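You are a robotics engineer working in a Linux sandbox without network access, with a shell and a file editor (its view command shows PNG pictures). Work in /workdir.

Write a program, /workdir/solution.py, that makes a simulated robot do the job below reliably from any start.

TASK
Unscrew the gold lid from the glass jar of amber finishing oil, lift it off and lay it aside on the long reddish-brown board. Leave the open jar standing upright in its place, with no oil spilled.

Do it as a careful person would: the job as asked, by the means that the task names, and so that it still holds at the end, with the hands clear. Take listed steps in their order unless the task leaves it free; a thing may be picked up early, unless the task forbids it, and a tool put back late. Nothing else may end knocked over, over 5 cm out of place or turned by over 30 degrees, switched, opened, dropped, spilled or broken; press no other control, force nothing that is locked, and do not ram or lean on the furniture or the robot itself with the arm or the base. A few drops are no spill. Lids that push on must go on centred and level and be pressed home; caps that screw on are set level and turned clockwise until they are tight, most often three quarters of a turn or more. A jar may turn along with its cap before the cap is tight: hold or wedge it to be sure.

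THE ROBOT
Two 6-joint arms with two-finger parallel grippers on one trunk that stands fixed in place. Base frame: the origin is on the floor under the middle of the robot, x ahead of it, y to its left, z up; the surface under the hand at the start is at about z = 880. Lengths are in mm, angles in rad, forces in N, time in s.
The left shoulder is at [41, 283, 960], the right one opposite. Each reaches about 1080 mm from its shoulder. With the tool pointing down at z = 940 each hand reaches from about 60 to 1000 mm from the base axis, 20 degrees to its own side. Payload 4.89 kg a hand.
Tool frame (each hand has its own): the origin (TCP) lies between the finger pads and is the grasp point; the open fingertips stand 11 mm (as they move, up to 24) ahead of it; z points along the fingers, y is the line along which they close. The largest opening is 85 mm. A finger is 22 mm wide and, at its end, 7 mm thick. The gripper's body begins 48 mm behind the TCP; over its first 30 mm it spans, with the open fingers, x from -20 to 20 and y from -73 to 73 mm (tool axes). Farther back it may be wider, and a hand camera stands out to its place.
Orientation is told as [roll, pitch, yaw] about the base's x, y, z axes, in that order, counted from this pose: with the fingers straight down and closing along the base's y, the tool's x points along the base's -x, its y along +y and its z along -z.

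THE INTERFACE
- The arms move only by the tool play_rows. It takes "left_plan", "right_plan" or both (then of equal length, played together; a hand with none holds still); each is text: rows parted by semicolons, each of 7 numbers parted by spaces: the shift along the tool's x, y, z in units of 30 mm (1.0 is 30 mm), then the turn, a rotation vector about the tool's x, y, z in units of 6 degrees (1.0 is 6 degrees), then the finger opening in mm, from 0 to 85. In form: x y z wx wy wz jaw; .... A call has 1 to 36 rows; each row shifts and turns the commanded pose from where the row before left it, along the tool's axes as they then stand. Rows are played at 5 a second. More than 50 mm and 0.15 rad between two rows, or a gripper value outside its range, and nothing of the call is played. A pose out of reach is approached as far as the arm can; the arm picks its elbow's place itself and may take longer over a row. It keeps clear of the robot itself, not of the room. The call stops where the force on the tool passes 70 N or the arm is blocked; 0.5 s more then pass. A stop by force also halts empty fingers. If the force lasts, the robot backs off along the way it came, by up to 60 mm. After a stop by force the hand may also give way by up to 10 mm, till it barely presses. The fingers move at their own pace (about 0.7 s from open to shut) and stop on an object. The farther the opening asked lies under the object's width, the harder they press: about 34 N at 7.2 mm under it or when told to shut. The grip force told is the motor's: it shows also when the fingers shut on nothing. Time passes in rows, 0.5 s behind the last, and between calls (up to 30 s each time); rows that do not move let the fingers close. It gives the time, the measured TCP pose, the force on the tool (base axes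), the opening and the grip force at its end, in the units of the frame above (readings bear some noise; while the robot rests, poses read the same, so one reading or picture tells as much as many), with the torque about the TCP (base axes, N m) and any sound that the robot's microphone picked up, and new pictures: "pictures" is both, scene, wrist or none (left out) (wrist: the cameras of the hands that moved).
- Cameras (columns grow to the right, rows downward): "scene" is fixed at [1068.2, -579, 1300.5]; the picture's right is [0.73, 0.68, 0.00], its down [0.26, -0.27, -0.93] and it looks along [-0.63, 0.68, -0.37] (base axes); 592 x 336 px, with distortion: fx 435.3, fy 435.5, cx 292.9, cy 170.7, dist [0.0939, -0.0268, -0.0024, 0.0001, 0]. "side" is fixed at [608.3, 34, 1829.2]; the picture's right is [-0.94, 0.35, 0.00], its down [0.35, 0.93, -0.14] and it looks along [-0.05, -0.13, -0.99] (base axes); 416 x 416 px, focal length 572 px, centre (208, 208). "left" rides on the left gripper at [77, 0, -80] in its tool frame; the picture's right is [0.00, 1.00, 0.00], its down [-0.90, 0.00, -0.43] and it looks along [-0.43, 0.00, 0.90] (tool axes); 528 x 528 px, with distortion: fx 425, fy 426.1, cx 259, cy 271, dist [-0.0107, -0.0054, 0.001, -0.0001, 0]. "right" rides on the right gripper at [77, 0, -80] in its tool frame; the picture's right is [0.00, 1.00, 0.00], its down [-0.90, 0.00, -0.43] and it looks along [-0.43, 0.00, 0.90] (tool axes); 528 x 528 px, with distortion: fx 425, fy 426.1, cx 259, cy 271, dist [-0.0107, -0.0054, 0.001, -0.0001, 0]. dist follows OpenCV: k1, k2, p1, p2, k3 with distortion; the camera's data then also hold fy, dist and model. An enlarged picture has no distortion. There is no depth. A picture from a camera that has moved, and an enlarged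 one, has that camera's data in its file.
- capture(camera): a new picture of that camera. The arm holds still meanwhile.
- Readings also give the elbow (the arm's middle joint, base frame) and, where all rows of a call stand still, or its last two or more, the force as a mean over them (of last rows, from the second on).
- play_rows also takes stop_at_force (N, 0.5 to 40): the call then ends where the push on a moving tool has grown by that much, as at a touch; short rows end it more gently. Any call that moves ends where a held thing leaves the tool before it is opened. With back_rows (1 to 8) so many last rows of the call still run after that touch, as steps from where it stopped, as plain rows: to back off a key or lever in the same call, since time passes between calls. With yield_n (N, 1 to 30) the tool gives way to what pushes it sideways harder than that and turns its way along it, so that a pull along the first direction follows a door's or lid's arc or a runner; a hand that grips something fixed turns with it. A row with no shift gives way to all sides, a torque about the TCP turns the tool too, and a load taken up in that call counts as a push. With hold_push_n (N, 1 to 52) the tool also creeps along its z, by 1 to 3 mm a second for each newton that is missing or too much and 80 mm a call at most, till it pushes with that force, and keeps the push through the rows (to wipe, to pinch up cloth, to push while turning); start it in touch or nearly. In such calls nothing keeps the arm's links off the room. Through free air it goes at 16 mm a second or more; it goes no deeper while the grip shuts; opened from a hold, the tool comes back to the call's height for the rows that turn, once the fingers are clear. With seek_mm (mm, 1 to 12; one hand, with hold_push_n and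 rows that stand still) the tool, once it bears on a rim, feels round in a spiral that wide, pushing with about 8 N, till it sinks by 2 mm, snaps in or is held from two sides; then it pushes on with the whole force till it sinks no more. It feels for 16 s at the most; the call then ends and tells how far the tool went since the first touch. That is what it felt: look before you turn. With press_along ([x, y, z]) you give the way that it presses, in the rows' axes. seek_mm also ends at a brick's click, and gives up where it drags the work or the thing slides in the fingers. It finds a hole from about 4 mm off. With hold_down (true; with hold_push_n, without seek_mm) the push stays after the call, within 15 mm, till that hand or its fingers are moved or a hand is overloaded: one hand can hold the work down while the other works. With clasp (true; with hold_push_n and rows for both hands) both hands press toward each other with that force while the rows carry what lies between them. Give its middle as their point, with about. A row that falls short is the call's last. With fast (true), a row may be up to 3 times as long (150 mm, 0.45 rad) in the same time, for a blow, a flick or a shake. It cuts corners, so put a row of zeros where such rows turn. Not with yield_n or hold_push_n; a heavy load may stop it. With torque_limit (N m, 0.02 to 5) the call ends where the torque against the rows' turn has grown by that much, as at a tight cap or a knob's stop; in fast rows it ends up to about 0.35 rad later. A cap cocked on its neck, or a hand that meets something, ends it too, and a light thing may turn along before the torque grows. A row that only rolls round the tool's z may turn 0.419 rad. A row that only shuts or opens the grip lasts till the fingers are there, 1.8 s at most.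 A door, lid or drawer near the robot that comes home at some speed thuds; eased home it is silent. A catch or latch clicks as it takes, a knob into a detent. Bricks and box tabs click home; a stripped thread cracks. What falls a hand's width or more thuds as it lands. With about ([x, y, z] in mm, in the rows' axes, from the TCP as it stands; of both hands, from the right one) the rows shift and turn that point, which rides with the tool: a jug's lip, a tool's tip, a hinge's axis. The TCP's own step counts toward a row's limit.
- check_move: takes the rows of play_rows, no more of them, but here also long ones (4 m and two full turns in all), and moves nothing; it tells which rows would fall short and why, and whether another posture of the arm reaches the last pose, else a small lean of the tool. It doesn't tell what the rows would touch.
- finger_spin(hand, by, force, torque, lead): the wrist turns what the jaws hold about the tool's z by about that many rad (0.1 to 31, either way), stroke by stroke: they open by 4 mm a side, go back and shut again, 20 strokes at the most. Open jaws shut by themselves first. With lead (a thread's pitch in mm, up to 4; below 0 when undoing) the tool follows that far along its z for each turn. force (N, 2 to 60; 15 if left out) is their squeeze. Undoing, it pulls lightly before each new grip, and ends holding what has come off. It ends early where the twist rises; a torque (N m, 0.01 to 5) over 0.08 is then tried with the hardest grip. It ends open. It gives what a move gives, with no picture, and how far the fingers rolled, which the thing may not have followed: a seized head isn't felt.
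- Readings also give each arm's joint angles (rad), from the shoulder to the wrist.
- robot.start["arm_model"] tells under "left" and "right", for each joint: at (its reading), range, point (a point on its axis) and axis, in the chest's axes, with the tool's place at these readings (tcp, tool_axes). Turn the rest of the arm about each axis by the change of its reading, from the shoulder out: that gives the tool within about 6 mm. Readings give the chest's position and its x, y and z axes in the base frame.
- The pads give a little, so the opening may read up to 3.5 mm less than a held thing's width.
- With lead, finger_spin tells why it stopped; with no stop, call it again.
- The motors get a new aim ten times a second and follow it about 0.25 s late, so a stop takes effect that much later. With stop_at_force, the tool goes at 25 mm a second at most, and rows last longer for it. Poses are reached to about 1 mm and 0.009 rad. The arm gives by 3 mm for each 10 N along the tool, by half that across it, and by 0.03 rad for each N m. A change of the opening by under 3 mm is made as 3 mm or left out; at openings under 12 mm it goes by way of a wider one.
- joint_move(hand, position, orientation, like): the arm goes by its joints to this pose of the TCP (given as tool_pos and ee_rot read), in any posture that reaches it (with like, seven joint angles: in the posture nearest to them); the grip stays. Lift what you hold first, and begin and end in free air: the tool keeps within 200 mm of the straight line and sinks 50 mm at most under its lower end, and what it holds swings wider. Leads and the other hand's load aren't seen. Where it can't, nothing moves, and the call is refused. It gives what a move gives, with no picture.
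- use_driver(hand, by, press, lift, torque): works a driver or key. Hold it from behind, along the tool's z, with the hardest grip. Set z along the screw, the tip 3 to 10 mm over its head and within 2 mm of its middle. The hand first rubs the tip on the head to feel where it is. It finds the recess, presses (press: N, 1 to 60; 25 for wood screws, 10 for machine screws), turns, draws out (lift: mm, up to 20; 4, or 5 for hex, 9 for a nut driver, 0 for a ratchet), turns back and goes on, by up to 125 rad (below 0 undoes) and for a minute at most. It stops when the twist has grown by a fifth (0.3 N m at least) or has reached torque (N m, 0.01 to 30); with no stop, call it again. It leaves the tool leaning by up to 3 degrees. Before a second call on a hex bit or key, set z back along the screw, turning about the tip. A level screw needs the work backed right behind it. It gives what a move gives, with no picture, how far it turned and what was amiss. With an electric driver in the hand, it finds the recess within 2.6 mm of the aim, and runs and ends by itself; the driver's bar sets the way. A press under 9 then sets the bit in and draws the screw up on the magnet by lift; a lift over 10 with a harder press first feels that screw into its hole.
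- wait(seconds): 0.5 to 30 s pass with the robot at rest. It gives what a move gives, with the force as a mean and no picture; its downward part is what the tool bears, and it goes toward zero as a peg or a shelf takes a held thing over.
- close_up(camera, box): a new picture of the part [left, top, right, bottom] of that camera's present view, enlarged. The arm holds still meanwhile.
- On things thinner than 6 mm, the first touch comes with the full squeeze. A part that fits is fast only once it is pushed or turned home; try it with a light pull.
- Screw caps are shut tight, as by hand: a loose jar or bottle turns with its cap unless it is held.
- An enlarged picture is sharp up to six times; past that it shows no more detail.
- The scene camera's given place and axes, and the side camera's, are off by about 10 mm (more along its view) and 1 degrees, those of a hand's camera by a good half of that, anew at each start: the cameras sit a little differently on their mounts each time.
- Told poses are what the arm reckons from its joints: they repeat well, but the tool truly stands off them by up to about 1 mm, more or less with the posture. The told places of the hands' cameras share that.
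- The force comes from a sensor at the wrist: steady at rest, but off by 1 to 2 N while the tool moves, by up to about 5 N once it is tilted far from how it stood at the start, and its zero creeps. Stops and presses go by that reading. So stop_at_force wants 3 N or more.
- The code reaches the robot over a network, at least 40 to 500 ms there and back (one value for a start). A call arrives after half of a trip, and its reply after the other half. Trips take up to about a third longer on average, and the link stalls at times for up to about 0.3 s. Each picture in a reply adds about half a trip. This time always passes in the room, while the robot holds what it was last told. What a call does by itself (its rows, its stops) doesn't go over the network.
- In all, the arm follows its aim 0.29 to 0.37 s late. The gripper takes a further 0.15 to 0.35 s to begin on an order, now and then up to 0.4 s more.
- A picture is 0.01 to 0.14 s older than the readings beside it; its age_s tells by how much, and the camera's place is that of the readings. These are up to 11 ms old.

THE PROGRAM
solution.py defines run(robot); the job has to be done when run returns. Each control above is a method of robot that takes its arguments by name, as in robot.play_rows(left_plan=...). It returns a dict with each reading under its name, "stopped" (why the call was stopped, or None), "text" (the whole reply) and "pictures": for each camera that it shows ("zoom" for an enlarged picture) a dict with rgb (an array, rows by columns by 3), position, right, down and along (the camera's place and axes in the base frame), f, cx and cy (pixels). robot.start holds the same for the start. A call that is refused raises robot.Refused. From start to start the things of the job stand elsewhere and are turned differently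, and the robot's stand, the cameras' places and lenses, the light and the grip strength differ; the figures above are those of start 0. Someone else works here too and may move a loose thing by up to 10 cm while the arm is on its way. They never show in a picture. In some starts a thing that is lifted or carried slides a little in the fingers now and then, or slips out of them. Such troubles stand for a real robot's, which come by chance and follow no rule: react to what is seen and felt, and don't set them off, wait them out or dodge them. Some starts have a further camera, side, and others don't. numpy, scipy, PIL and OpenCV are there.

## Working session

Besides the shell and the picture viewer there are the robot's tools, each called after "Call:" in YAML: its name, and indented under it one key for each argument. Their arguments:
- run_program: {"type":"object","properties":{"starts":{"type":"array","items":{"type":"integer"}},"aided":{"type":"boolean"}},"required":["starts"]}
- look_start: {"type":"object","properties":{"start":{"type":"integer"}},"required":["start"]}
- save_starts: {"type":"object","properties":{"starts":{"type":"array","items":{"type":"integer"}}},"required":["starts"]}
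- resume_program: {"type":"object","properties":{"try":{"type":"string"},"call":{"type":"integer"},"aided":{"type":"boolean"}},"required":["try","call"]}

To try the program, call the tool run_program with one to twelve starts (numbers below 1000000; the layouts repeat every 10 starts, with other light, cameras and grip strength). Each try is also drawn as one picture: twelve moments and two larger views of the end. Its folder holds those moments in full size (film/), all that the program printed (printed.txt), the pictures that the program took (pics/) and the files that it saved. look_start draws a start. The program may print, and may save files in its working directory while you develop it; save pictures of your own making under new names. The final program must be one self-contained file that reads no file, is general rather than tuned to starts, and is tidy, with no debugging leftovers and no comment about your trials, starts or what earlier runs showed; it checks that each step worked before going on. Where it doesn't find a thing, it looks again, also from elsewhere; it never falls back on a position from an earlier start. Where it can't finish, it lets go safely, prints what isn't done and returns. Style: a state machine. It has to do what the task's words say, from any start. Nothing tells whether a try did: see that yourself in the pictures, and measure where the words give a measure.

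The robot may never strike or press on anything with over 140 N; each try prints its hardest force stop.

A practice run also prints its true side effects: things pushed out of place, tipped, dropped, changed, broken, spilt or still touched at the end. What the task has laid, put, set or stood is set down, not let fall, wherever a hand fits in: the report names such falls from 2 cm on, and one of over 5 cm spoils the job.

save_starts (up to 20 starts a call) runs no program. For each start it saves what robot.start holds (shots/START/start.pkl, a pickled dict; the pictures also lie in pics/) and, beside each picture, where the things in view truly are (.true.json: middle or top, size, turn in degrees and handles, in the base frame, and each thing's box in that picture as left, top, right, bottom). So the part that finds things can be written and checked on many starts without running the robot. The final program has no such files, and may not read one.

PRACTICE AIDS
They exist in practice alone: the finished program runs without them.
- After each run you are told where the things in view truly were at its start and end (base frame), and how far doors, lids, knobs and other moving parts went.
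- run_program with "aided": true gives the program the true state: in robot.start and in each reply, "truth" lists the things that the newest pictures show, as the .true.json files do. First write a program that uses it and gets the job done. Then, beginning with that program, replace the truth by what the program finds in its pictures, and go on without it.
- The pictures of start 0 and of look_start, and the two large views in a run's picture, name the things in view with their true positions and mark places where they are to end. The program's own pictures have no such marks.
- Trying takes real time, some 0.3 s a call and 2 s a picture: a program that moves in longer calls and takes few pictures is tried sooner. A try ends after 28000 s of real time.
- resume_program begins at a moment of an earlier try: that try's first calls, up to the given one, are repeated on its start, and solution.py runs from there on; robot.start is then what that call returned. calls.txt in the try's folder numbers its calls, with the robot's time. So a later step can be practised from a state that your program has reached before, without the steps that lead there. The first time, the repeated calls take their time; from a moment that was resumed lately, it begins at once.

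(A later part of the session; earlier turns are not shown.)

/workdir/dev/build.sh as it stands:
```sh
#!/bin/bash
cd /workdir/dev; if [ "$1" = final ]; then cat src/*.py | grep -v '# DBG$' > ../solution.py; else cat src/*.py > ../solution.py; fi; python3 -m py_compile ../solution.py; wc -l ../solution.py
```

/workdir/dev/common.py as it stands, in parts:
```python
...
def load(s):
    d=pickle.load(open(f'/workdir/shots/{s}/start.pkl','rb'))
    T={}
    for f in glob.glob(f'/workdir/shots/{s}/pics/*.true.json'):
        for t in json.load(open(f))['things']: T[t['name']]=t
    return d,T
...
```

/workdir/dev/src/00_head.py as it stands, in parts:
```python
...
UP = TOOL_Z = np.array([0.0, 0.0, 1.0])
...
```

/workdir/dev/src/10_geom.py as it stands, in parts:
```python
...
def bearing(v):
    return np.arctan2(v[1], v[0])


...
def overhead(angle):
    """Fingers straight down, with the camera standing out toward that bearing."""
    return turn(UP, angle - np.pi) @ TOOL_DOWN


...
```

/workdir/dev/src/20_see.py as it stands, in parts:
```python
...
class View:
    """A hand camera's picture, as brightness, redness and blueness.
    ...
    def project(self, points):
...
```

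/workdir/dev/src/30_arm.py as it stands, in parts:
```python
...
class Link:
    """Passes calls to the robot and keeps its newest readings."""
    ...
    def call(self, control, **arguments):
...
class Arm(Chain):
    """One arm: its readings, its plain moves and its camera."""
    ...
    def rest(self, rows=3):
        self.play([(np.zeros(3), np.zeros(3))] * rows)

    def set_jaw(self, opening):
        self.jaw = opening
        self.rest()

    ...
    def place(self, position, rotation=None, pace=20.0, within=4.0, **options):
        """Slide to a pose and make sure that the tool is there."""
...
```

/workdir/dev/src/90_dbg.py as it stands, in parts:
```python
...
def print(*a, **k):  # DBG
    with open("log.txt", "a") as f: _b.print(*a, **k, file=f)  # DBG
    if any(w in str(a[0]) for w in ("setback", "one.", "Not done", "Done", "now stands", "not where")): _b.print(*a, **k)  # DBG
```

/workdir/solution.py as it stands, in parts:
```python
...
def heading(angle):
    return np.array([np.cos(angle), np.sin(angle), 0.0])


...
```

View /tmp/s15.png

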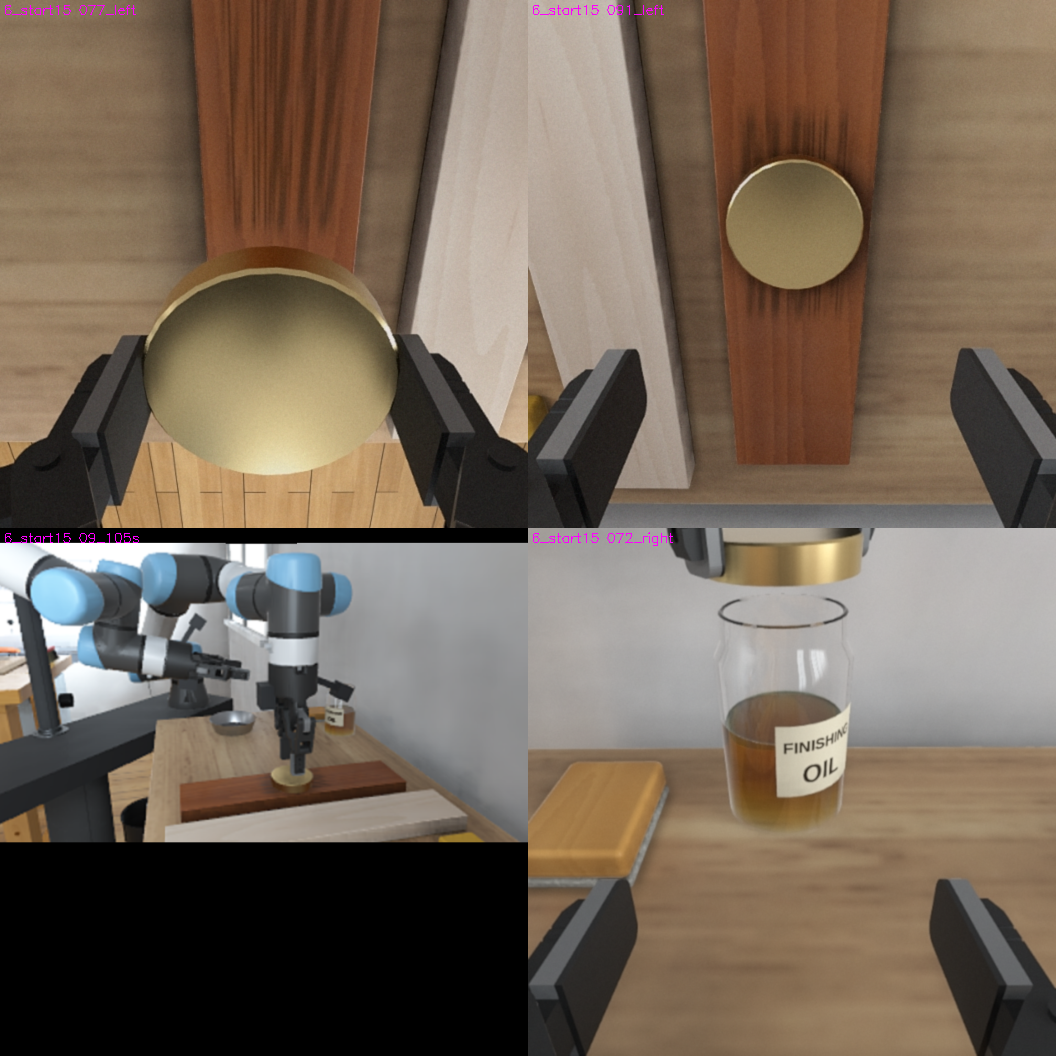

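Call:
run_program:
  starts: [20,21,22,23,24,25,26,27,28,29,30,31]

```text
start 20: the program ran to its end; ended at 117 s after 65 calls; force stops 0; side effects: none; picture: runs/007_start20/film.png
truly, at the start (base frame, mm): finishing oil jar middle [703.0, 0.0, 935.0], turned 61.0 degrees; cherry board middle [704.0, -173.0, 889.0], turned 45.0 degrees; waxing block middle [580.0, 170.0, 892.0], turned 45.0 degrees; oil jar lid middle [703.0, 0.0, 986.0], turned 61.0 degrees; oil dish middle [449.0, 11.0, 895.0], turned 45.0 degrees; rough-faced maple board middle [781.0, -251.0, 891.0], turned 45.0 degrees; oiling block middle [764.0, -410.0, 893.0], turned 135.0 degrees
truly, at the end (base frame, mm): finishing oil jar middle [703.0, 0.0, 935.0], turned 61.0 degrees; cherry board middle [704.0, -173.0, 889.0], turned 45.0 degrees; oil jar lid middle [699.0, -177.0, 906.0], turned -162.0 degrees; waxing block middle [580.0, 170.0, 892.0], turned 45.0 degrees; rough-faced maple board middle [781.0, -251.0, 891.0], turned 45.0 degrees; oil dish middle [449.0, 11.0, 895.0], turned 45.0 degrees; oiling block middle [764.0, -410.0, 893.0], turned 135.0 degrees; top finishing chest drawer middle [697.0, -251.0, 748.0], slid to 0.0 (shut 0.0, open 373.0); beeswax block middle [961.0, -212.0, 893.0], turned 135.0 degrees; cotton rag middle [965.0, -421.0, 883.0], its own corners [[786.0, -424.0, 881.0], [958.0, -594.0, 882.0], [1141.0, -417.0, 881.0], [969.0, -242.0, 880.0]], 96% lying open
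truly, parts that move: top finishing chest drawer slides from 0 (shut) to 373 (open) mm: 0 at the start, 0 to 0 on the way, 0 at the end; second finishing chest drawer slides from 0 (shut) to 373 (open) mm: 0 at the start, 0 to 0 on the way, 0 at the end
Done: the lid lies on the board and the open jar stands in its place.

start 21: the program ran to its end; ended at 113 s after 67 calls; force stops 0; side effects: none; picture: runs/007_start21/film.png
truly, at the start (base frame, mm): finishing oil jar middle [576.0, -79.0, 935.0], turned -137.0 degrees; cherry board middle [704.0, -103.0, 889.0], turned 45.0 degrees; oil jar lid middle [576.0, -79.0, 986.0], turned -137.0 degrees; oil dish middle [449.0, 81.0, 895.0], turned 45.0 degrees; waxing block middle [580.0, 240.0, 892.0], turned 45.0 degrees; oiling block middle [764.0, -339.0, 893.0], turned 135.0 degrees; rough-faced maple board middle [781.0, -180.0, 891.0], turned 45.0 degrees
truly, at the end (base frame, mm): finishing oil jar middle [576.0, -79.0, 935.0], turned -137.0 degrees; cherry board middle [704.0, -103.0, 889.0], turned 45.0 degrees; oil jar lid middle [751.0, -55.0, 906.0], turned -1.0 degrees; oil dish middle [449.0, 81.0, 895.0], turned 45.0 degrees; rough-faced maple board middle [781.0, -180.0, 891.0], turned 45.0 degrees; beeswax block middle [961.0, -142.0, 893.0], turned 135.0 degrees; waxing block middle [580.0, 240.0, 892.0], turned 45.0 degrees; oiling block middle [764.0, -339.0, 893.0], turned 135.0 degrees; cotton rag middle [965.0, -350.0, 883.0], its own corners [[786.0, -354.0, 881.0], [958.0, -523.0, 882.0], [1141.0, -346.0, 881.0], [969.0, -171.0, 880.0]], 96% lying open
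truly, parts that move: top finishing chest drawer slides from 0 (shut) to 373 (open) mm: 0 at the start, 0 to 0 on the way, 0 at the end
Done: the lid lies on the board and the open jar stands in its place.

start 22: the program ran to its end; ended at 134 s after 74 calls; force stops 0; side effects: none; picture: runs/007_start22/film.png
truly, at the start (base frame, mm): finishing oil jar middle [525.0, -42.0, 935.0], turned -167.0 degrees; cherry board middle [653.0, -79.0, 889.0], turned 43.0 degrees; waxing block middle [580.0, 240.0, 892.0], turned 45.0 degrees; oil dish middle [449.0, 81.0, 895.0], turned 45.0 degrees; oil jar lid middle [525.0, -42.0, 986.0], turned -167.0 degrees; oiling block middle [764.0, -339.0, 893.0], turned 135.0 degrees; rough-faced maple board middle [781.0, -180.0, 891.0], turned 45.0 degrees
truly, at the end (base frame, mm): finishing oil jar middle [524.0, -42.0, 935.0], turned -164.0 degrees; cherry board middle [653.0, -79.0, 889.0], turned 43.0 degrees; oil jar lid middle [693.0, -43.0, 906.0], turned 28.0 degrees; oil dish middle [449.0, 81.0, 895.0], turned 45.0 degrees; rough-faced maple board middle [781.0, -180.0, 891.0], turned 45.0 degrees; waxing block middle [580.0, 240.0, 892.0], turned 45.0 degrees; beeswax block middle [961.0, -142.0, 893.0], turned 135.0 degrees; top finishing chest drawer middle [697.0, -180.0, 748.0], slid to 0.0 (shut 0.0, open 373.0); oiling block middle [764.0, -339.0, 893.0], turned 135.0 degrees; cotton rag middle [965.0, -350.0, 883.0], its own corners [[786.0, -354.0, 881.0], [958.0, -523.0, 882.0], [1141.0, -346.0, 881.0], [969.0, -171.0, 880.0]], 96% lying open
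truly, parts that move: top finishing chest drawer slides from 0 (shut) to 373 (open) mm: 0 at the start, 0 to 0 on the way, 0 at the end; second finishing chest drawer slides from 0 (shut) to 373 (open) mm: 0 at the start, 0 to 0 on the way, 0 at the end
Done: the lid lies on the board and the open jar stands in its place.

start 23: the program ran to its end; ended at 121 s after 65 calls; force stops 0; side effects: none; picture: runs/007_start23/film.png
truly, at the start (base frame, mm): finishing oil jar middle [635.0, 49.0, 935.0], turned 108.0 degrees; cherry board middle [632.0, -235.0, 889.0], turned -129.0 degrees; waxing block middle [580.0, 170.0, 892.0], turned 45.0 degrees; oil jar lid middle [635.0, 49.0, 986.0], turned 108.0 degrees; oil dish middle [449.0, 11.0, 895.0], turned 45.0 degrees; rough-faced maple board middle [781.0, -251.0, 891.0], turned 45.0 degrees
truly, at the end (base frame, mm): finishing oil jar middle [635.0, 49.0, 935.0], turned 107.0 degrees; cherry board middle [632.0, -235.0, 889.0], turned -129.0 degrees; oil jar lid middle [639.0, -226.0, 906.0], turned -115.0 degrees; waxing block middle [580.0, 170.0, 892.0], turned 45.0 degrees; oil dish middle [449.0, 11.0, 895.0], turned 45.0 degrees; rough-faced maple board middle [781.0, -251.0, 891.0], turned 45.0 degrees; oiling block middle [764.0, -410.0, 893.0], turned 135.0 degrees; beeswax block middle [961.0, -212.0, 893.0], turned 135.0 degrees; cotton rag middle [965.0, -421.0, 883.0], its own corners [[786.0, -424.0, 881.0], [958.0, -594.0, 882.0], [1141.0, -417.0, 881.0], [969.0, -242.0, 880.0]], 96% lying open
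truly, parts that move: top finishing chest drawer slides from 0 (shut) to 373 (open) mm: 0 at the start, 0 to 0 on the way, 0 at the end
Done: the lid lies on the board and the open jar stands in its place.

start 24: the program ran to its end; ended at 133 s after 65 calls; force stops 0; side effects: none; picture: runs/007_start24/film.png
truly, at the start (base frame, mm): finishing oil jar middle [526.0, -86.0, 935.0], turned -46.0 degrees; cherry board middle [739.0, -138.0, 889.0], turned 45.0 degrees; waxing block middle [615.0, 205.0, 892.0], turned 45.0 degrees; oil dish middle [484.0, 46.0, 895.0], turned 45.0 degrees; oil jar lid middle [526.0, -86.0, 986.0], turned -46.0 degrees
truly, at the end (base frame, mm): finishing oil jar middle [527.0, -86.0, 935.0], turned -45.0 degrees; cherry board middle [739.0, -138.0, 889.0], turned 45.0 degrees; oil jar lid middle [740.0, -137.0, 906.0], turned 101.0 degrees; oil dish middle [484.0, 46.0, 895.0], turned 45.0 degrees; rough-faced maple board middle [817.0, -216.0, 891.0], turned 45.0 degrees; oiling block middle [799.0, -375.0, 893.0], turned 135.0 degrees; beeswax block middle [997.0, -177.0, 893.0], turned 135.0 degrees; top finishing chest drawer middle [732.0, -215.0, 748.0], slid to 0.0 (shut 0.0, open 373.0); waxing block middle [615.0, 205.0, 892.0], turned 45.0 degrees; cotton rag middle [1000.0, -386.0, 883.0], its own corners [[821.0, -389.0, 881.0], [993.0, -559.0, 882.0], [1177.0, -381.0, 881.0], [1004.0, -207.0, 880.0]], 96% lying open
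truly, parts that move: top finishing chest drawer slides from 0 (shut) to 373 (open) mm: 0 at the start, 0 to 0 on the way, 0 at the end
Done: the lid lies on the board and the open jar stands in its place.

start 25: the program ran to its end; ended at 111 s after 67 calls; force stops 0; side effects: none; picture: runs/007_start25/film.png
truly, at the start (base frame, mm): finishing oil jar middle [710.0, 225.0, 935.0], turned 80.0 degrees; cherry board middle [739.0, -67.0, 889.0], turned 45.0 degrees; oil jar lid middle [710.0, 225.0, 986.0], turned 80.0 degrees; waxing block middle [615.0, 276.0, 892.0], turned 45.0 degrees; oil dish middle [484.0, 117.0, 895.0], turned 45.0 degrees
truly, at the end (base frame, mm): finishing oil jar middle [711.0, 224.0, 935.0], turned 79.0 degrees; cherry board middle [739.0, -67.0, 889.0], turned 45.0 degrees; oil jar lid middle [738.0, -69.0, 906.0], turned -34.0 degrees; oil dish middle [484.0, 117.0, 895.0], turned 45.0 degrees; rough-faced maple board middle [817.0, -145.0, 891.0], turned 45.0 degrees; waxing block middle [615.0, 276.0, 892.0], turned 45.0 degrees; oiling block middle [799.0, -304.0, 893.0], turned 135.0 degrees; top finishing chest drawer middle [732.0, -145.0, 748.0], slid to 0.0 (shut 0.0, open 373.0); beeswax block middle [997.0, -106.0, 893.0], turned 135.0 degrees; cotton rag middle [1001.0, -315.0, 883.0], its own corners [[821.0, -318.0, 881.0], [993.0, -488.0, 882.0], [1177.0, -311.0, 881.0], [1004.0, -136.0, 880.0]], 96% lying open
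truly, parts that move: top finishing chest drawer slides from 0 (shut) to 373 (open) mm: 0 at the start, 0 to 0 on the way, 0 at the end; second finishing chest drawer slides from 0 (shut) to 373 (open) mm: 0 at the start, 0 to 0 on the way, 0 at the end
Done: the lid lies on the board and the open jar stands in its place.

start 26: the program ran to its end; ended at 129 s after 67 calls; force stops 0; side effects: none; picture: runs/007_start26/film.png
truly, at the start (base frame, mm): finishing oil jar middle [450.0, -78.0, 935.0], turned -10.0 degrees; cherry board middle [706.0, -16.0, 889.0], turned -128.0 degrees; oil dish middle [449.0, 81.0, 895.0], turned 45.0 degrees; oil jar lid middle [450.0, -78.0, 986.0], turned -10.0 degrees; waxing block middle [580.0, 240.0, 892.0], turned 45.0 degrees; oiling block middle [764.0, -339.0, 893.0], turned 135.0 degrees; rough-faced maple board middle [781.0, -180.0, 891.0], turned 45.0 degrees
truly, at the end (base frame, mm): finishing oil jar middle [450.0, -79.0, 935.0], turned -10.0 degrees; cherry board middle [706.0, -16.0, 889.0], turned -128.0 degrees; oil jar lid middle [715.0, -8.0, 906.0], turned 149.0 degrees; oil dish middle [449.0, 81.0, 895.0], turned 45.0 degrees; rough-faced maple board middle [781.0, -180.0, 891.0], turned 45.0 degrees; beeswax block middle [961.0, -141.0, 893.0], turned 135.0 degrees; waxing block middle [580.0, 240.0, 892.0], turned 45.0 degrees; top finishing chest drawer middle [697.0, -180.0, 748.0], slid to 0.0 (shut 0.0, open 373.0); oiling block middle [764.0, -339.0, 893.0], turned 135.0 degrees
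truly, parts that move: top finishing chest drawer slides from 0 (shut) to 373 (open) mm: 0 at the start, 0 to 0 on the way, 0 at the end
Done: the lid lies on the board and the open jar stands in its place.

start 27: the program ran to its end; ended at 115 s after 65 calls; force stops 0; side effects: none; picture: runs/007_start27/film.png
truly, at the start (base frame, mm): finishing oil jar middle [415.0, -38.0, 935.0], turned -51.0 degrees; cherry board middle [683.0, -78.0, 889.0], turned -154.0 degrees; oil jar lid middle [415.0, -38.0, 986.0], turned -51.0 degrees; waxing block middle [580.0, 240.0, 892.0], turned 45.0 degrees; oil dish middle [449.0, 81.0, 895.0], turned 45.0 degrees; oiling block middle [764.0, -339.0, 893.0], turned 135.0 degrees; rough-faced maple board middle [781.0, -180.0, 891.0], turned 45.0 degrees
truly, at the end (base frame, mm): finishing oil jar middle [415.0, -37.0, 935.0], turned -51.0 degrees; cherry board middle [683.0, -78.0, 889.0], turned -154.0 degrees; oil jar lid middle [688.0, -74.0, 906.0], turned 76.0 degrees; rough-faced maple board middle [781.0, -180.0, 891.0], turned 45.0 degrees; oil dish middle [449.0, 81.0, 895.0], turned 45.0 degrees; top finishing chest drawer middle [697.0, -180.0, 748.0], slid to 0.0 (shut 0.0, open 373.0); oiling block middle [764.0, -339.0, 893.0], turned 135.0 degrees; beeswax block middle [961.0, -142.0, 893.0], turned 135.0 degrees; waxing block middle [580.0, 240.0, 892.0], turned 45.0 degrees; cotton rag middle [965.0, -350.0, 883.0], its own corners [[786.0, -354.0, 881.0], [958.0, -523.0, 882.0], [1141.0, -346.0, 881.0], [969.0, -171.0, 880.0]], 96% lying open
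truly, parts that move: top finishing chest drawer slides from 0 (shut) to 373 (open) mm: 0 at the start, 0 to 0 on the way, 0 at the end; second finishing chest drawer slides from 0 (shut) to 373 (open) mm: 0 at the start, 0 to 0 on the way, 0 at the end
Done: the lid lies on the board and the open jar stands in its place.

start 28: the program ran to its end; ended at 125 s after 65 calls; force stops 0; side effects: none; picture: runs/007_start28/film.png
truly, at the start (base frame, mm): finishing oil jar middle [591.0, -88.0, 935.0], turned -6.0 degrees; cherry board middle [709.0, -158.0, 889.0], turned 40.0 degrees; waxing block middle [615.0, 205.0, 892.0], turned 45.0 degrees; oil dish middle [484.0, 46.0, 895.0], turned 45.0 degrees; oil jar lid middle [591.0, -88.0, 986.0], turned -6.0 degrees; oiling block middle [799.0, -375.0, 893.0], turned 135.0 degrees; rough-faced maple board middle [817.0, -216.0, 891.0], turned 45.0 degrees
truly, at the end (base frame, mm): finishing oil jar middle [592.0, -87.0, 935.0], turned -6.0 degrees; cherry board middle [709.0, -158.0, 889.0], turned 40.0 degrees; oil jar lid middle [751.0, -122.0, 906.0], turned 141.0 degrees; oil dish middle [484.0, 46.0, 895.0], turned 45.0 degrees; rough-faced maple board middle [817.0, -216.0, 891.0], turned 45.0 degrees; beeswax block middle [997.0, -177.0, 893.0], turned 135.0 degrees; oiling block middle [799.0, -375.0, 893.0], turned 135.0 degrees; waxing block middle [615.0, 205.0, 892.0], turned 45.0 degrees; top finishing chest drawer middle [732.0, -215.0, 748.0], slid to 0.0 (shut 0.0, open 373.0); cotton rag middle [1001.0, -385.0, 883.0], its own corners [[821.0, -389.0, 881.0], [993.0, -559.0, 882.0], [1177.0, -381.0, 881.0], [1004.0, -207.0, 880.0]], 96% lying open
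truly, parts that move: top finishing chest drawer slides from 0 (shut) to 373 (open) mm: 0 at the start, 0 to 0 on the way, 0 at the end; second finishing chest drawer slides from 0 (shut) to 373 (open) mm: 0 at the start, 0 to 0 on the way, 0 at the end
Done: the lid lies on the board and the open jar stands in its place.

start 29: the program ran to its end; ended at 115 s after 66 calls; force stops 0; side effects: none; picture: runs/007_start29/film.png
truly, at the start (base frame, mm): finishing oil jar middle [610.0, 27.0, 935.0], turned 101.0 degrees; cherry board middle [687.0, -105.0, 889.0], turned 60.0 degrees; oil jar lid middle [610.0, 27.0, 986.0], turned 101.0 degrees; waxing block middle [580.0, 170.0, 892.0], turned 45.0 degrees; oil dish middle [449.0, 11.0, 895.0], turned 45.0 degrees
truly, at the end (base frame, mm): finishing oil jar middle [610.0, 27.0, 935.0], turned 101.0 degrees; cherry board middle [687.0, -105.0, 889.0], turned 60.0 degrees; oil jar lid middle [677.0, -122.0, 906.0], turned -109.0 degrees; oil dish middle [449.0, 11.0, 895.0], turned 45.0 degrees; waxing block middle [580.0, 170.0, 892.0], turned 45.0 degrees; rough-faced maple board middle [781.0, -251.0, 891.0], turned 45.0 degrees; beeswax block middle [961.0, -212.0, 893.0], turned 135.0 degrees; oiling block middle [764.0, -410.0, 893.0], turned 135.0 degrees; cotton rag middle [965.0, -421.0, 883.0], its own corners [[786.0, -424.0, 881.0], [958.0, -594.0, 882.0], [1141.0, -417.0, 881.0], [969.0, -242.0, 880.0]], 96% lying open
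truly, parts that move: top finishing chest drawer slides from 0 (shut) to 373 (open) mm: 0 at the start, 0 to 0 on the way, 0 at the end
Done: the lid lies on the board and the open jar stands in its place.

start 30: the program ran to its end; ended at 117 s after 66 calls; force stops 0; side effects: none; picture: runs/007_start30/film.png
truly, at the start (base frame, mm): finishing oil jar middle [703.0, 0.0, 935.0], turned 61.0 degrees; cherry board middle [704.0, -173.0, 889.0], turned 45.0 degrees; waxing block middle [580.0, 170.0, 892.0], turned 45.0 degrees; oil jar lid middle [703.0, 0.0, 986.0], turned 61.0 degrees; oil dish middle [449.0, 11.0, 895.0], turned 45.0 degrees; rough-faced maple board middle [781.0, -251.0, 891.0], turned 45.0 degrees; oiling block middle [764.0, -410.0, 893.0], turned 135.0 degrees
truly, at the end (base frame, mm): finishing oil jar middle [703.0, 0.0, 935.0], turned 61.0 degrees; cherry board middle [704.0, -173.0, 889.0], turned 45.0 degrees; oil jar lid middle [701.0, -175.0, 906.0], turned -161.0 degrees; waxing block middle [580.0, 170.0, 892.0], turned 45.0 degrees; rough-faced maple board middle [781.0, -251.0, 891.0], turned 45.0 degrees; oil dish middle [449.0, 11.0, 895.0], turned 45.0 degrees; oiling block middle [764.0, -410.0, 893.0], turned 135.0 degrees; beeswax block middle [961.0, -212.0, 893.0], turned 135.0 degrees; top finishing chest drawer middle [697.0, -251.0, 748.0], slid to 0.0 (shut 0.0, open 373.0); cotton rag middle [965.0, -421.0, 883.0], its own corners [[786.0, -424.0, 881.0], [958.0, -594.0, 882.0], [1141.0, -417.0, 881.0], [969.0, -242.0, 880.0]], 96% lying open
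truly, parts that move: top finishing chest drawer slides from 0 (shut) to 373 (open) mm: 0 at the start, 0 to 0 on the way, 0 at the end; second finishing chest drawer slides from 0 (shut) to 373 (open) mm: 0 at the start, 0 to 0 on the way, 0 at the end
Done: the lid lies on the board and the open jar stands in its place.

start 31: the program ran to its end; ended at 110 s after 65 calls; force stops 0; side effects: none; picture: runs/007_start31/film.png
truly, at the start (base frame, mm): finishing oil jar middle [576.0, -78.0, 935.0], turned -137.0 degrees; cherry board middle [704.0, -103.0, 889.0], turned 45.0 degrees; oil jar lid middle [576.0, -78.0, 986.0], turned -137.0 degrees; oil dish middle [449.0, 81.0, 895.0], turned 45.0 degrees; waxing block middle [580.0, 240.0, 892.0], turned 45.0 degrees; oiling block middle [764.0, -339.0, 893.0], turned 135.0 degrees; rough-faced maple board middle [781.0, -180.0, 891.0], turned 45.0 degrees
truly, at the end (base frame, mm): finishing oil jar middle [578.0, -77.0, 935.0], turned -136.0 degrees; cherry board middle [704.0, -103.0, 889.0], turned 45.0 degrees; oil jar lid middle [756.0, -51.0, 906.0], turned -1.0 degrees; oil dish middle [451.0, 80.0, 895.0], turned 47.0 degrees; rough-faced maple board middle [781.0, -180.0, 891.0], turned 45.0 degrees; beeswax block middle [961.0, -141.0, 893.0], turned 135.0 degrees; waxing block middle [580.0, 240.0, 892.0], turned 45.0 degrees; oiling block middle [764.0, -339.0, 893.0], turned 135.0 degrees; top finishing chest drawer middle [697.0, -180.0, 748.0], slid to 0.0 (shut 0.0, open 373.0); cotton rag middle [965.0, -350.0, 883.0], its own corners [[786.0, -354.0, 881.0], [958.0, -523.0, 882.0], [1142.0, -346.0, 881.0], [969.0, -171.0, 880.0]], 96% lying open
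truly, parts that move: top finishing chest drawer slides from 0 (shut) to 373 (open) mm: 0 at the start, 0 to 0 on the way, 0 at the end
Done: the lid lies on the board and the open jar stands in its place.
```

```bash
cd /workdir; cat runs/007_start31/log.txt; ls runs/007_start31/film runs/007_start31/pics; cat runs/007_start31/calls.txt | head -30; cat runs/007_start22/log.txt
```

```text
[   0.0 s] survey
  jar near [575. -77.], board near [ 699. -103.]
  DBG survey 0.8806360960006714 351.66416785688864 Wall(normal=array([0.71, 0.7 , 0.  ]), offset=735.8570346449565)
[   3.7 s] take_places
  the left hand holds, the right hand turns
[   9.2 s] measure_jar
  DBG calib [576.4 -79.2   1.5  -3.4  -5.2] 0.23
  jar at [576.4 -79.2]
[  19.1 s] hold_jar
  DBG held [577.4 -77.4 993. ] [576.1 -78.6 946. ] 66.4 33.3
[  29.0 s] unscrew
  DBG stroke [577.6 -77.5 999.5] [0.6 0.4 1.1] [-0.34  0.27 -0.07] 65.9 28.6 pull 7.9 rise 1.5
  DBG stroke [ 577.7  -77.7 1000.2] [3.5 2.5 2.5] [ 0.   -0.01 -0.07] 68.0 33.5 pull 6.0 rise 0.4
  DBG stroke [ 577.6  -77.5 1000.6] [ 3.6  2.8 -0.1] [ 0.17 -0.14 -0.1 ] 68.0 33.5 pull 6.5 rise 1.1
  DBG stroke [ 577.7  -77.2 1000.9] [0.1 0.  0.8] [ 0.    0.01 -0.02] 66.4 33.3 pull 0.5 rise 4.0
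  the lid is free after 280 degrees
[  82.7 s] lift_lid
[  85.0 s] release_jar
  DBG likeness 0.99809957
[  91.0 s] carry_lid
  DBG inhand (array([-1.7, -0. ,  7. ]), 0.8916666666666667) 66.4
  DBG piece Board(centre=array([755.11, -51.47, 899.  ]), axis=array([0.71, 0.7 , 0.  ]), length=105.00535700620232)
[  95.7 s] set_down
  DBG touch True [756.  -51.4 917.8] [ 0.2 -0.1  1.3]
[ 106.6 s] check_lid
  DBG check Disc(centre=array([755.12, -52.  , 914.95]), share=1.0) Board(centre=array([755.19, -51.39, 899.  ]), axis=array([0.71, 0.7 , 0.  ]), length=211.64755723233887)
  the lid lies on the board, 0 mm from its middle line
Done: the lid lies on the board and the open jar stands in its place.
runs/007_start31/film:
00_0s.png
01_16s.png
02_21s.png
03_33s.png
04_40s.png
05_53s.png
06_60s.png
07_74s.png
08_81s.png
09_96s.png
10_103s.png
11_110s.png

runs/007_start31/pics:
000_left.json
000_left.png
000_right.json
000_right.png
000_scene.json
000_scene.png
000_side.json
000_side.png
003_right.json
003_right.png
004_left.json
004_left.png
008_right.json
008_right.png
011_right.json
011_right.png
013_right.json
013_right.png
016_right.json
016_right.png
017_left.json
017_left.png
019_right.json
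019_right.png
021_right.json
021_right.png
024_right.json
024_right.png
026_right.json
026_right.png
067_left.json
067_left.png
071_right.json
071_right.png
079_right.json
079_right.png
1 2.1 s play_rows
2 3.7 s play_rows
3 3.8 s capture
4 3.9 s capture
5 9.2 s joint_move
6 12.2 s play_rows
7 12.3 s capture
8 15.7 s play_rows
9 15.7 s capture
10 19.1 s play_rows
11 19.1 s capture
12 21.5 s play_rows
13 21.5 s capture
14 21.9 s capture
15 23.4 s play_rows
16 23.4 s capture
17 25.0 s play_rows
18 25.0 s capture
19 26.8 s play_rows
20 26.8 s capture
21 29.0 s play_rows
22 29.0 s capture
23 31.0 s play_rows
24 33.3 s play_rows
25 34.5 s play_rows
26 37.2 s play_rows
27 39.8 s play_rows
28 41.7 s play_rows
29 42.9 s play_rows
30 44.6 s play_rows
[   0.0 s] survey
  jar near [526. -43.], board near [652. -83.]
  DBG survey 0.9154644012451172 360.52110936831014 Wall(normal=array([0.69, 0.72, 0.  ]), offset=732.2293122870202)
[   4.6 s] take_places
  the left hand holds, the right hand turns
[  10.1 s] measure_jar
  DBG calib [524.5 -42.5  -2.6   4.3   6.5] 0.21
  jar at [524.5 -42.5]
[  20.4 s] hold_jar
  DBG held [524.2 -42.9 993. ] [524.6 -42.3 945.1] 66.8 37.8
[  30.9 s] unscrew
  DBG stroke [524.9 -42.5 999.4] [3.1 2.5 2. ] [ 0.04  0.   -0.08] 66.0 32.0 pull 5.7 rise 1.2
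  DBG stroke [524.7 -42.6 999.8] [3.5 2.9 0.1] [ 0.14 -0.08 -0.06] 68.0 37.9 pull 7.0 rise 1.3
  DBG stroke [ 524.6  -42.4 1000.8] [ 2.7  2.8 -0.1] [ 0.2  -0.14 -0.08] 68.0 38.0 pull 6.0 rise 1.4
  DBG stroke [ 524.3  -42.4 1001.2] [1.6 2.5 0.6] [ 0.02 -0.04 -0.07] 66.5 37.7 pull 6.8 rise 1.4
  DBG stroke [ 524.2  -42.7 1001.2] [1.7 2.2 0.3] [ 0.03 -0.1   0.  ] 68.0 37.4 pull 1.7 rise 4.2
  the lid is free after 350 degrees
[ 105.0 s] lift_lid
[ 107.2 s] release_jar
  DBG likeness 0.99878937
[ 113.8 s] carry_lid
  DBG inhand (array([-1.2,  0.2,  6.5]), 0.925) 67.2
  DBG piece Board(centre=array([691.38, -43.98, 899.  ]), axis=array([0.72, 0.69, 0.  ]), length=100.37617190202964)
[ 118.7 s] set_down
  DBG touch True [691.5 -44.4 916.8] [ 0.3 -0.1  0.8]
[ 131.0 s] check_lid
  DBG check Disc(centre=array([692.06, -43.73, 913.76]), share=1.0) Board(centre=array([748.95,  11.3 , 899.  ]), axis=array([0.72, 0.69, 0.  ]), length=93.04804725374537)
  the lid lies on the board, 0 mm from its middle line
Done: the lid lies on the board and the open jar stands in its place.
```

View /workdir/runs/007_start31/film.png

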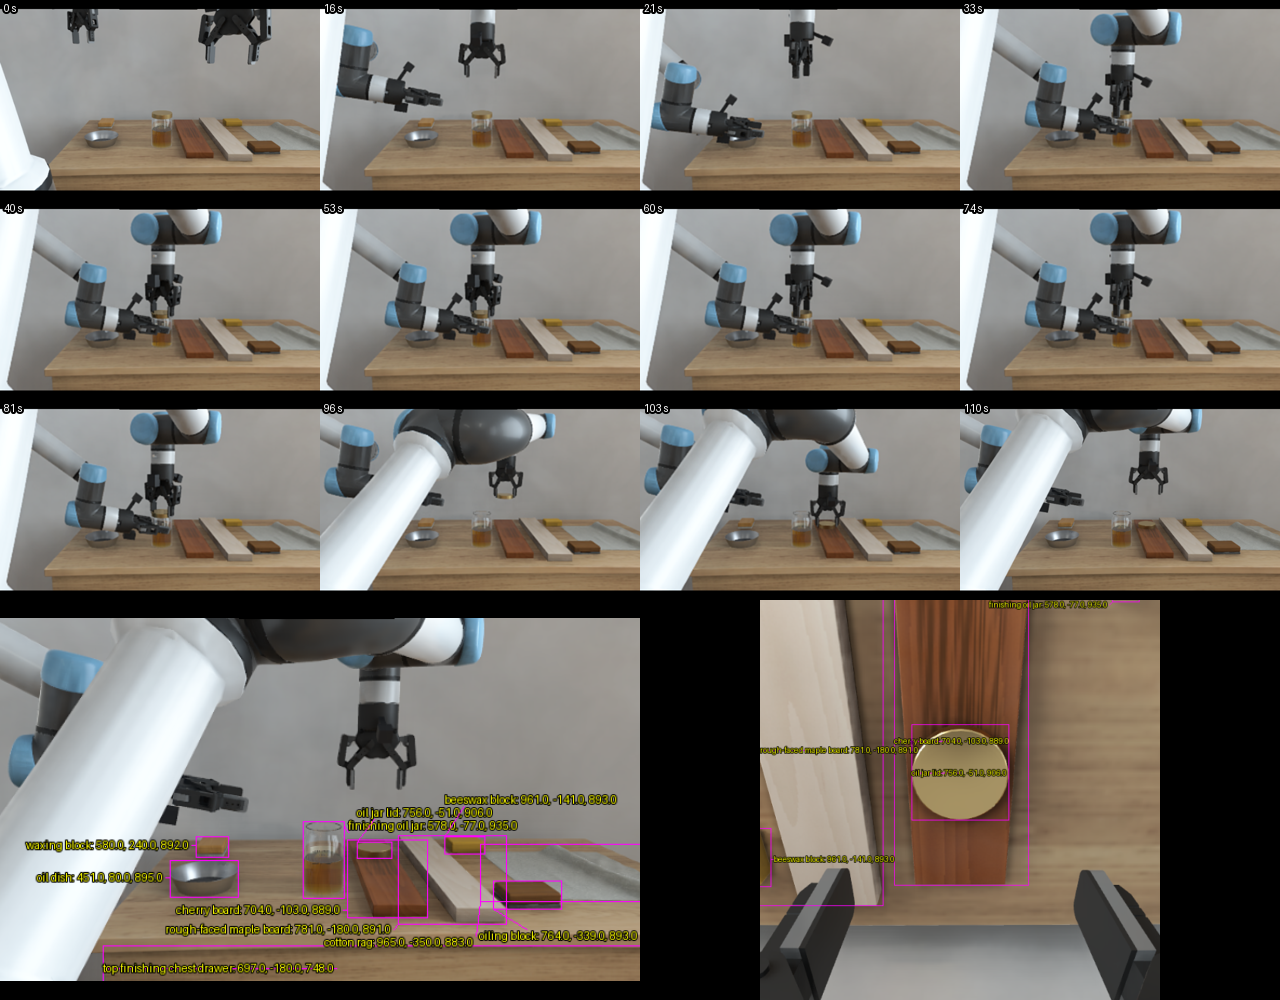

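```bash
cd /workdir; python3 -c "
from PIL import Image
import glob
fs=['runs/007_start31/film/01_16s.png','runs/007_start31/film/02_21s.png','runs/007_start31/film/03_33s.png','runs/007_start31/film/11_110s.png']
ims=[Image.open(f) for f in fs]; print(ims[0].size)
W,H=ims[0].size
o=Image.new('RGB',(1400,1000))
for i,im in enumerate(ims):
    o.paste(im.crop((int(W*.1),int(H*.3),int(W*.6),int(H*.93))).resize((700,500),Image.LANCZOS),((i%2)*700,(i//2)*500))
o.save('/tmp/z.png')
"; cat runs/007_start31/pics/000_scene.json; cat runs/007_start31/pics/017_left.json
```

```text
(640, 400)
{"position": [13.9, -580.6, 1183.7], "right": [0.6834, -0.7301, 0.0], "down": [-0.122, -0.1142, -0.9859], "along": [0.7198, 0.6737, -0.1671], "f": 442.7, "cx": 292.9, "cy": 170.7, "fy": 443.0, "dist": [0.0939, -0.0268, -0.0024, 0.0001, 0], "model": "radial", "age_s": 0.117}{"position": [409.9, 34.2, 1037.4], "right": [-0.5575, -0.8302, -0.0004], "down": [-0.5056, 0.3399, -0.793], "along": [0.6584, -0.442, -0.6093], "f": 425.0, "cx": 259.0, "cy": 271.0, "fy": 426.1, "dist": [-0.0107, -0.0054, 0.001, -0.0001, 0], "model": "radial", "age_s": 0.111}
```

View /tmp/z.png

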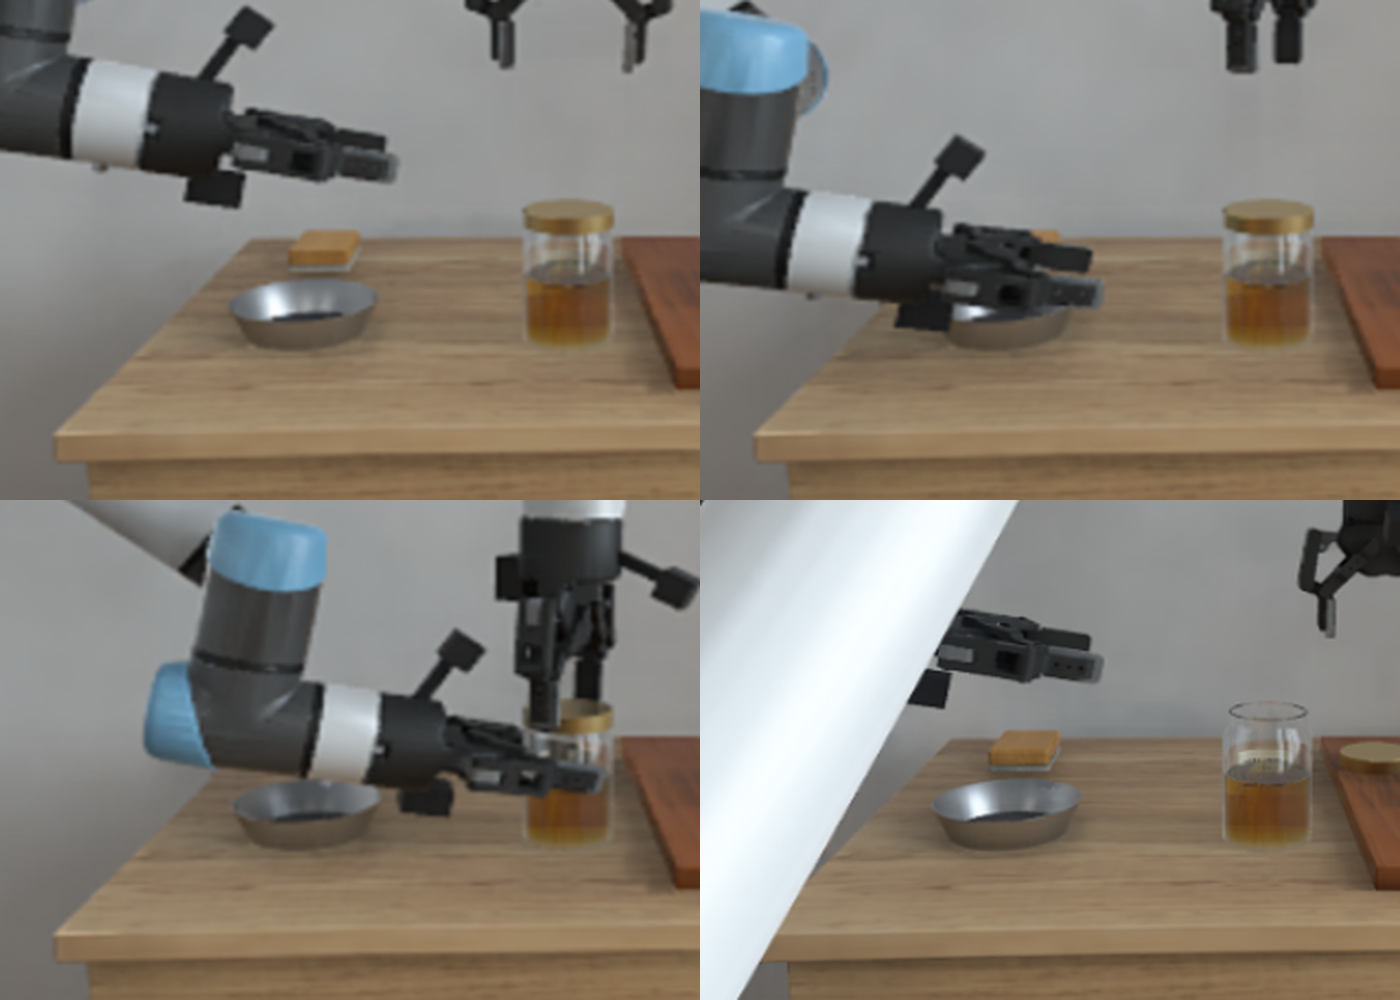

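```bash
cd /workdir; cp -r dev/src dev/src_v1; cat dev/src/00_head.py dev/src/10_geom.py dev/src/20_see.py dev/src/30_arm.py > solution.py; cat >> solution.py <<'EOF'

def run(robot):
    import pickle
    link=Link(robot); arm=Arm(link,"right")
    pic=robot.start["pictures"]["scene"]; cam=np.array(pic["position"])
    v=View(pic)
    out=[]
    def shot(p,half):
        c=v.project(np.array(p,float)); 
        r=link.call("close_up",camera="scene",box=[int(c[0]-half),int(max(c[1]-half,0)),int(c[0]+half),int(max(c[1]-half,0)+2*half)])
        return r["pictures"]["zoom"]
    P=np.array([470.,-200,cam[2]-85])
    b=bearing(P-cam)
    for a in (b+np.pi/2,b+np.pi):
        arm.place(P,overhead(a),within=1.0)
        arm.rest()
        out.append((shot(P+75*UP,85),arm.position,arm.rotation))
    arm.set_jaw(68)
    out.append((shot(P+75*UP,85),arm.position,arm.rotation))
    out.append((shot([576,-79,935],42),np.array([576,-79,880.]),np.eye(3)))
    pickle.dump(out,open("hand.pkl","wb"))
    for t in robot.start["truth"]: print(t if "dish" in str(t) else "",end="")
EOF
```

```text
(no output)
```

Call:
run_program:
  starts: [31]
  aided: true

```text
start 31: the program ran to its end; ended at 10 s after 9 calls; force stops 0; side effects: none; picture: runs/008_start31/film.png
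truly, at the start (base frame, mm): finishing oil jar middle [576.0, -78.0, 935.0], turned -137.0 degrees; cherry board middle [704.0, -103.0, 889.0], turned 45.0 degrees; oil jar lid middle [576.0, -78.0, 986.0], turned -137.0 degrees; oil dish middle [449.0, 81.0, 895.0], turned 45.0 degrees; waxing block middle [580.0, 240.0, 892.0], turned 45.0 degrees; oiling block middle [764.0, -339.0, 893.0], turned 135.0 degrees; rough-faced maple board middle [781.0, -180.0, 891.0], turned 45.0 degrees
truly, at the end (base frame, mm): finishing oil jar middle [576.0, -78.0, 935.0], turned -137.0 degrees; cherry board middle [704.0, -103.0, 889.0], turned 45.0 degrees; oil jar lid middle [576.0, -78.0, 986.0], turned -137.0 degrees; oil dish middle [449.0, 81.0, 895.0], turned 45.0 degrees; waxing block middle [580.0, 240.0, 892.0], turned 45.0 degrees; rough-faced maple board middle [781.0, -180.0, 891.0], turned 45.0 degrees; oiling block middle [764.0, -339.0, 893.0], turned 135.0 degrees; top finishing chest drawer middle [697.0, -180.0, 748.0], slid to 0.0 (shut 0.0, open 373.0)
truly, parts that move: top finishing chest drawer slides from 0 (shut) to 373 (open) mm: 0 at the start, 0 to 0 on the way, 0 at the end
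{'name': 'oil dish', 'centre': [449.0, 81.0, 895.0], 'size': [112.0, 109.0, 29.0], 'yaw': 45.0, 'tilt': 0, 'foot_top_z': [880.0, 909.0]}
```

```bash
cd /workdir; dev/build.sh; cat > dev/t_hand.py <<'EOF'
import sys,pickle; sys.path.insert(0,'/workdir')
from solution import *
out=pickle.load(open('/workdir/runs/008_start31/hand.pkl','rb'))
ims=[]
S=3
for k,(pic,p,R) in enumerate(out):
    v=View(pic)
    across=np.cross(heading(bearing(p-v.origin)),UP)
    s,u=np.meshgrid(np.arange(-110,110,1/S),np.arange(170,-40,-1/S))
    px=v.project(p+s[...,None]*across+u[...,None]*UP).astype(np.float32)
    im=cv2.remap(pic['rgb'],px,None,cv2.INTER_LINEAR)
    im=(255*(im/255)**0.6).astype(np.uint8)
    o=im.copy()
    for g in range(-100,110,20): cv2.line(o,((g+110)*S,0),((g+110)*S,999),(255,0,0),1); cv2.putText(im,str(g),((g+110)*S+2,12),0,.4,(255,0,0))
    for g in range(-20,170,20): cv2.line(o,(0,(170-g)*S),(999,(170-g)*S),(255,0,0),1); cv2.putText(im,str(g),(0,(170-g)*S-2),0,.4,(255,0,0))
    ims.append(cv2.addWeighted(im,.7,o,.3,0))
cv2.imwrite('/tmp/hand.png',np.vstack([np.hstack(ims[:2]),np.hstack(ims[2:])])[...,::-1])
EOF
cd /tmp && python3 /workdir/dev/t_hand.py
```

```text
1235 ../solution.py
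```

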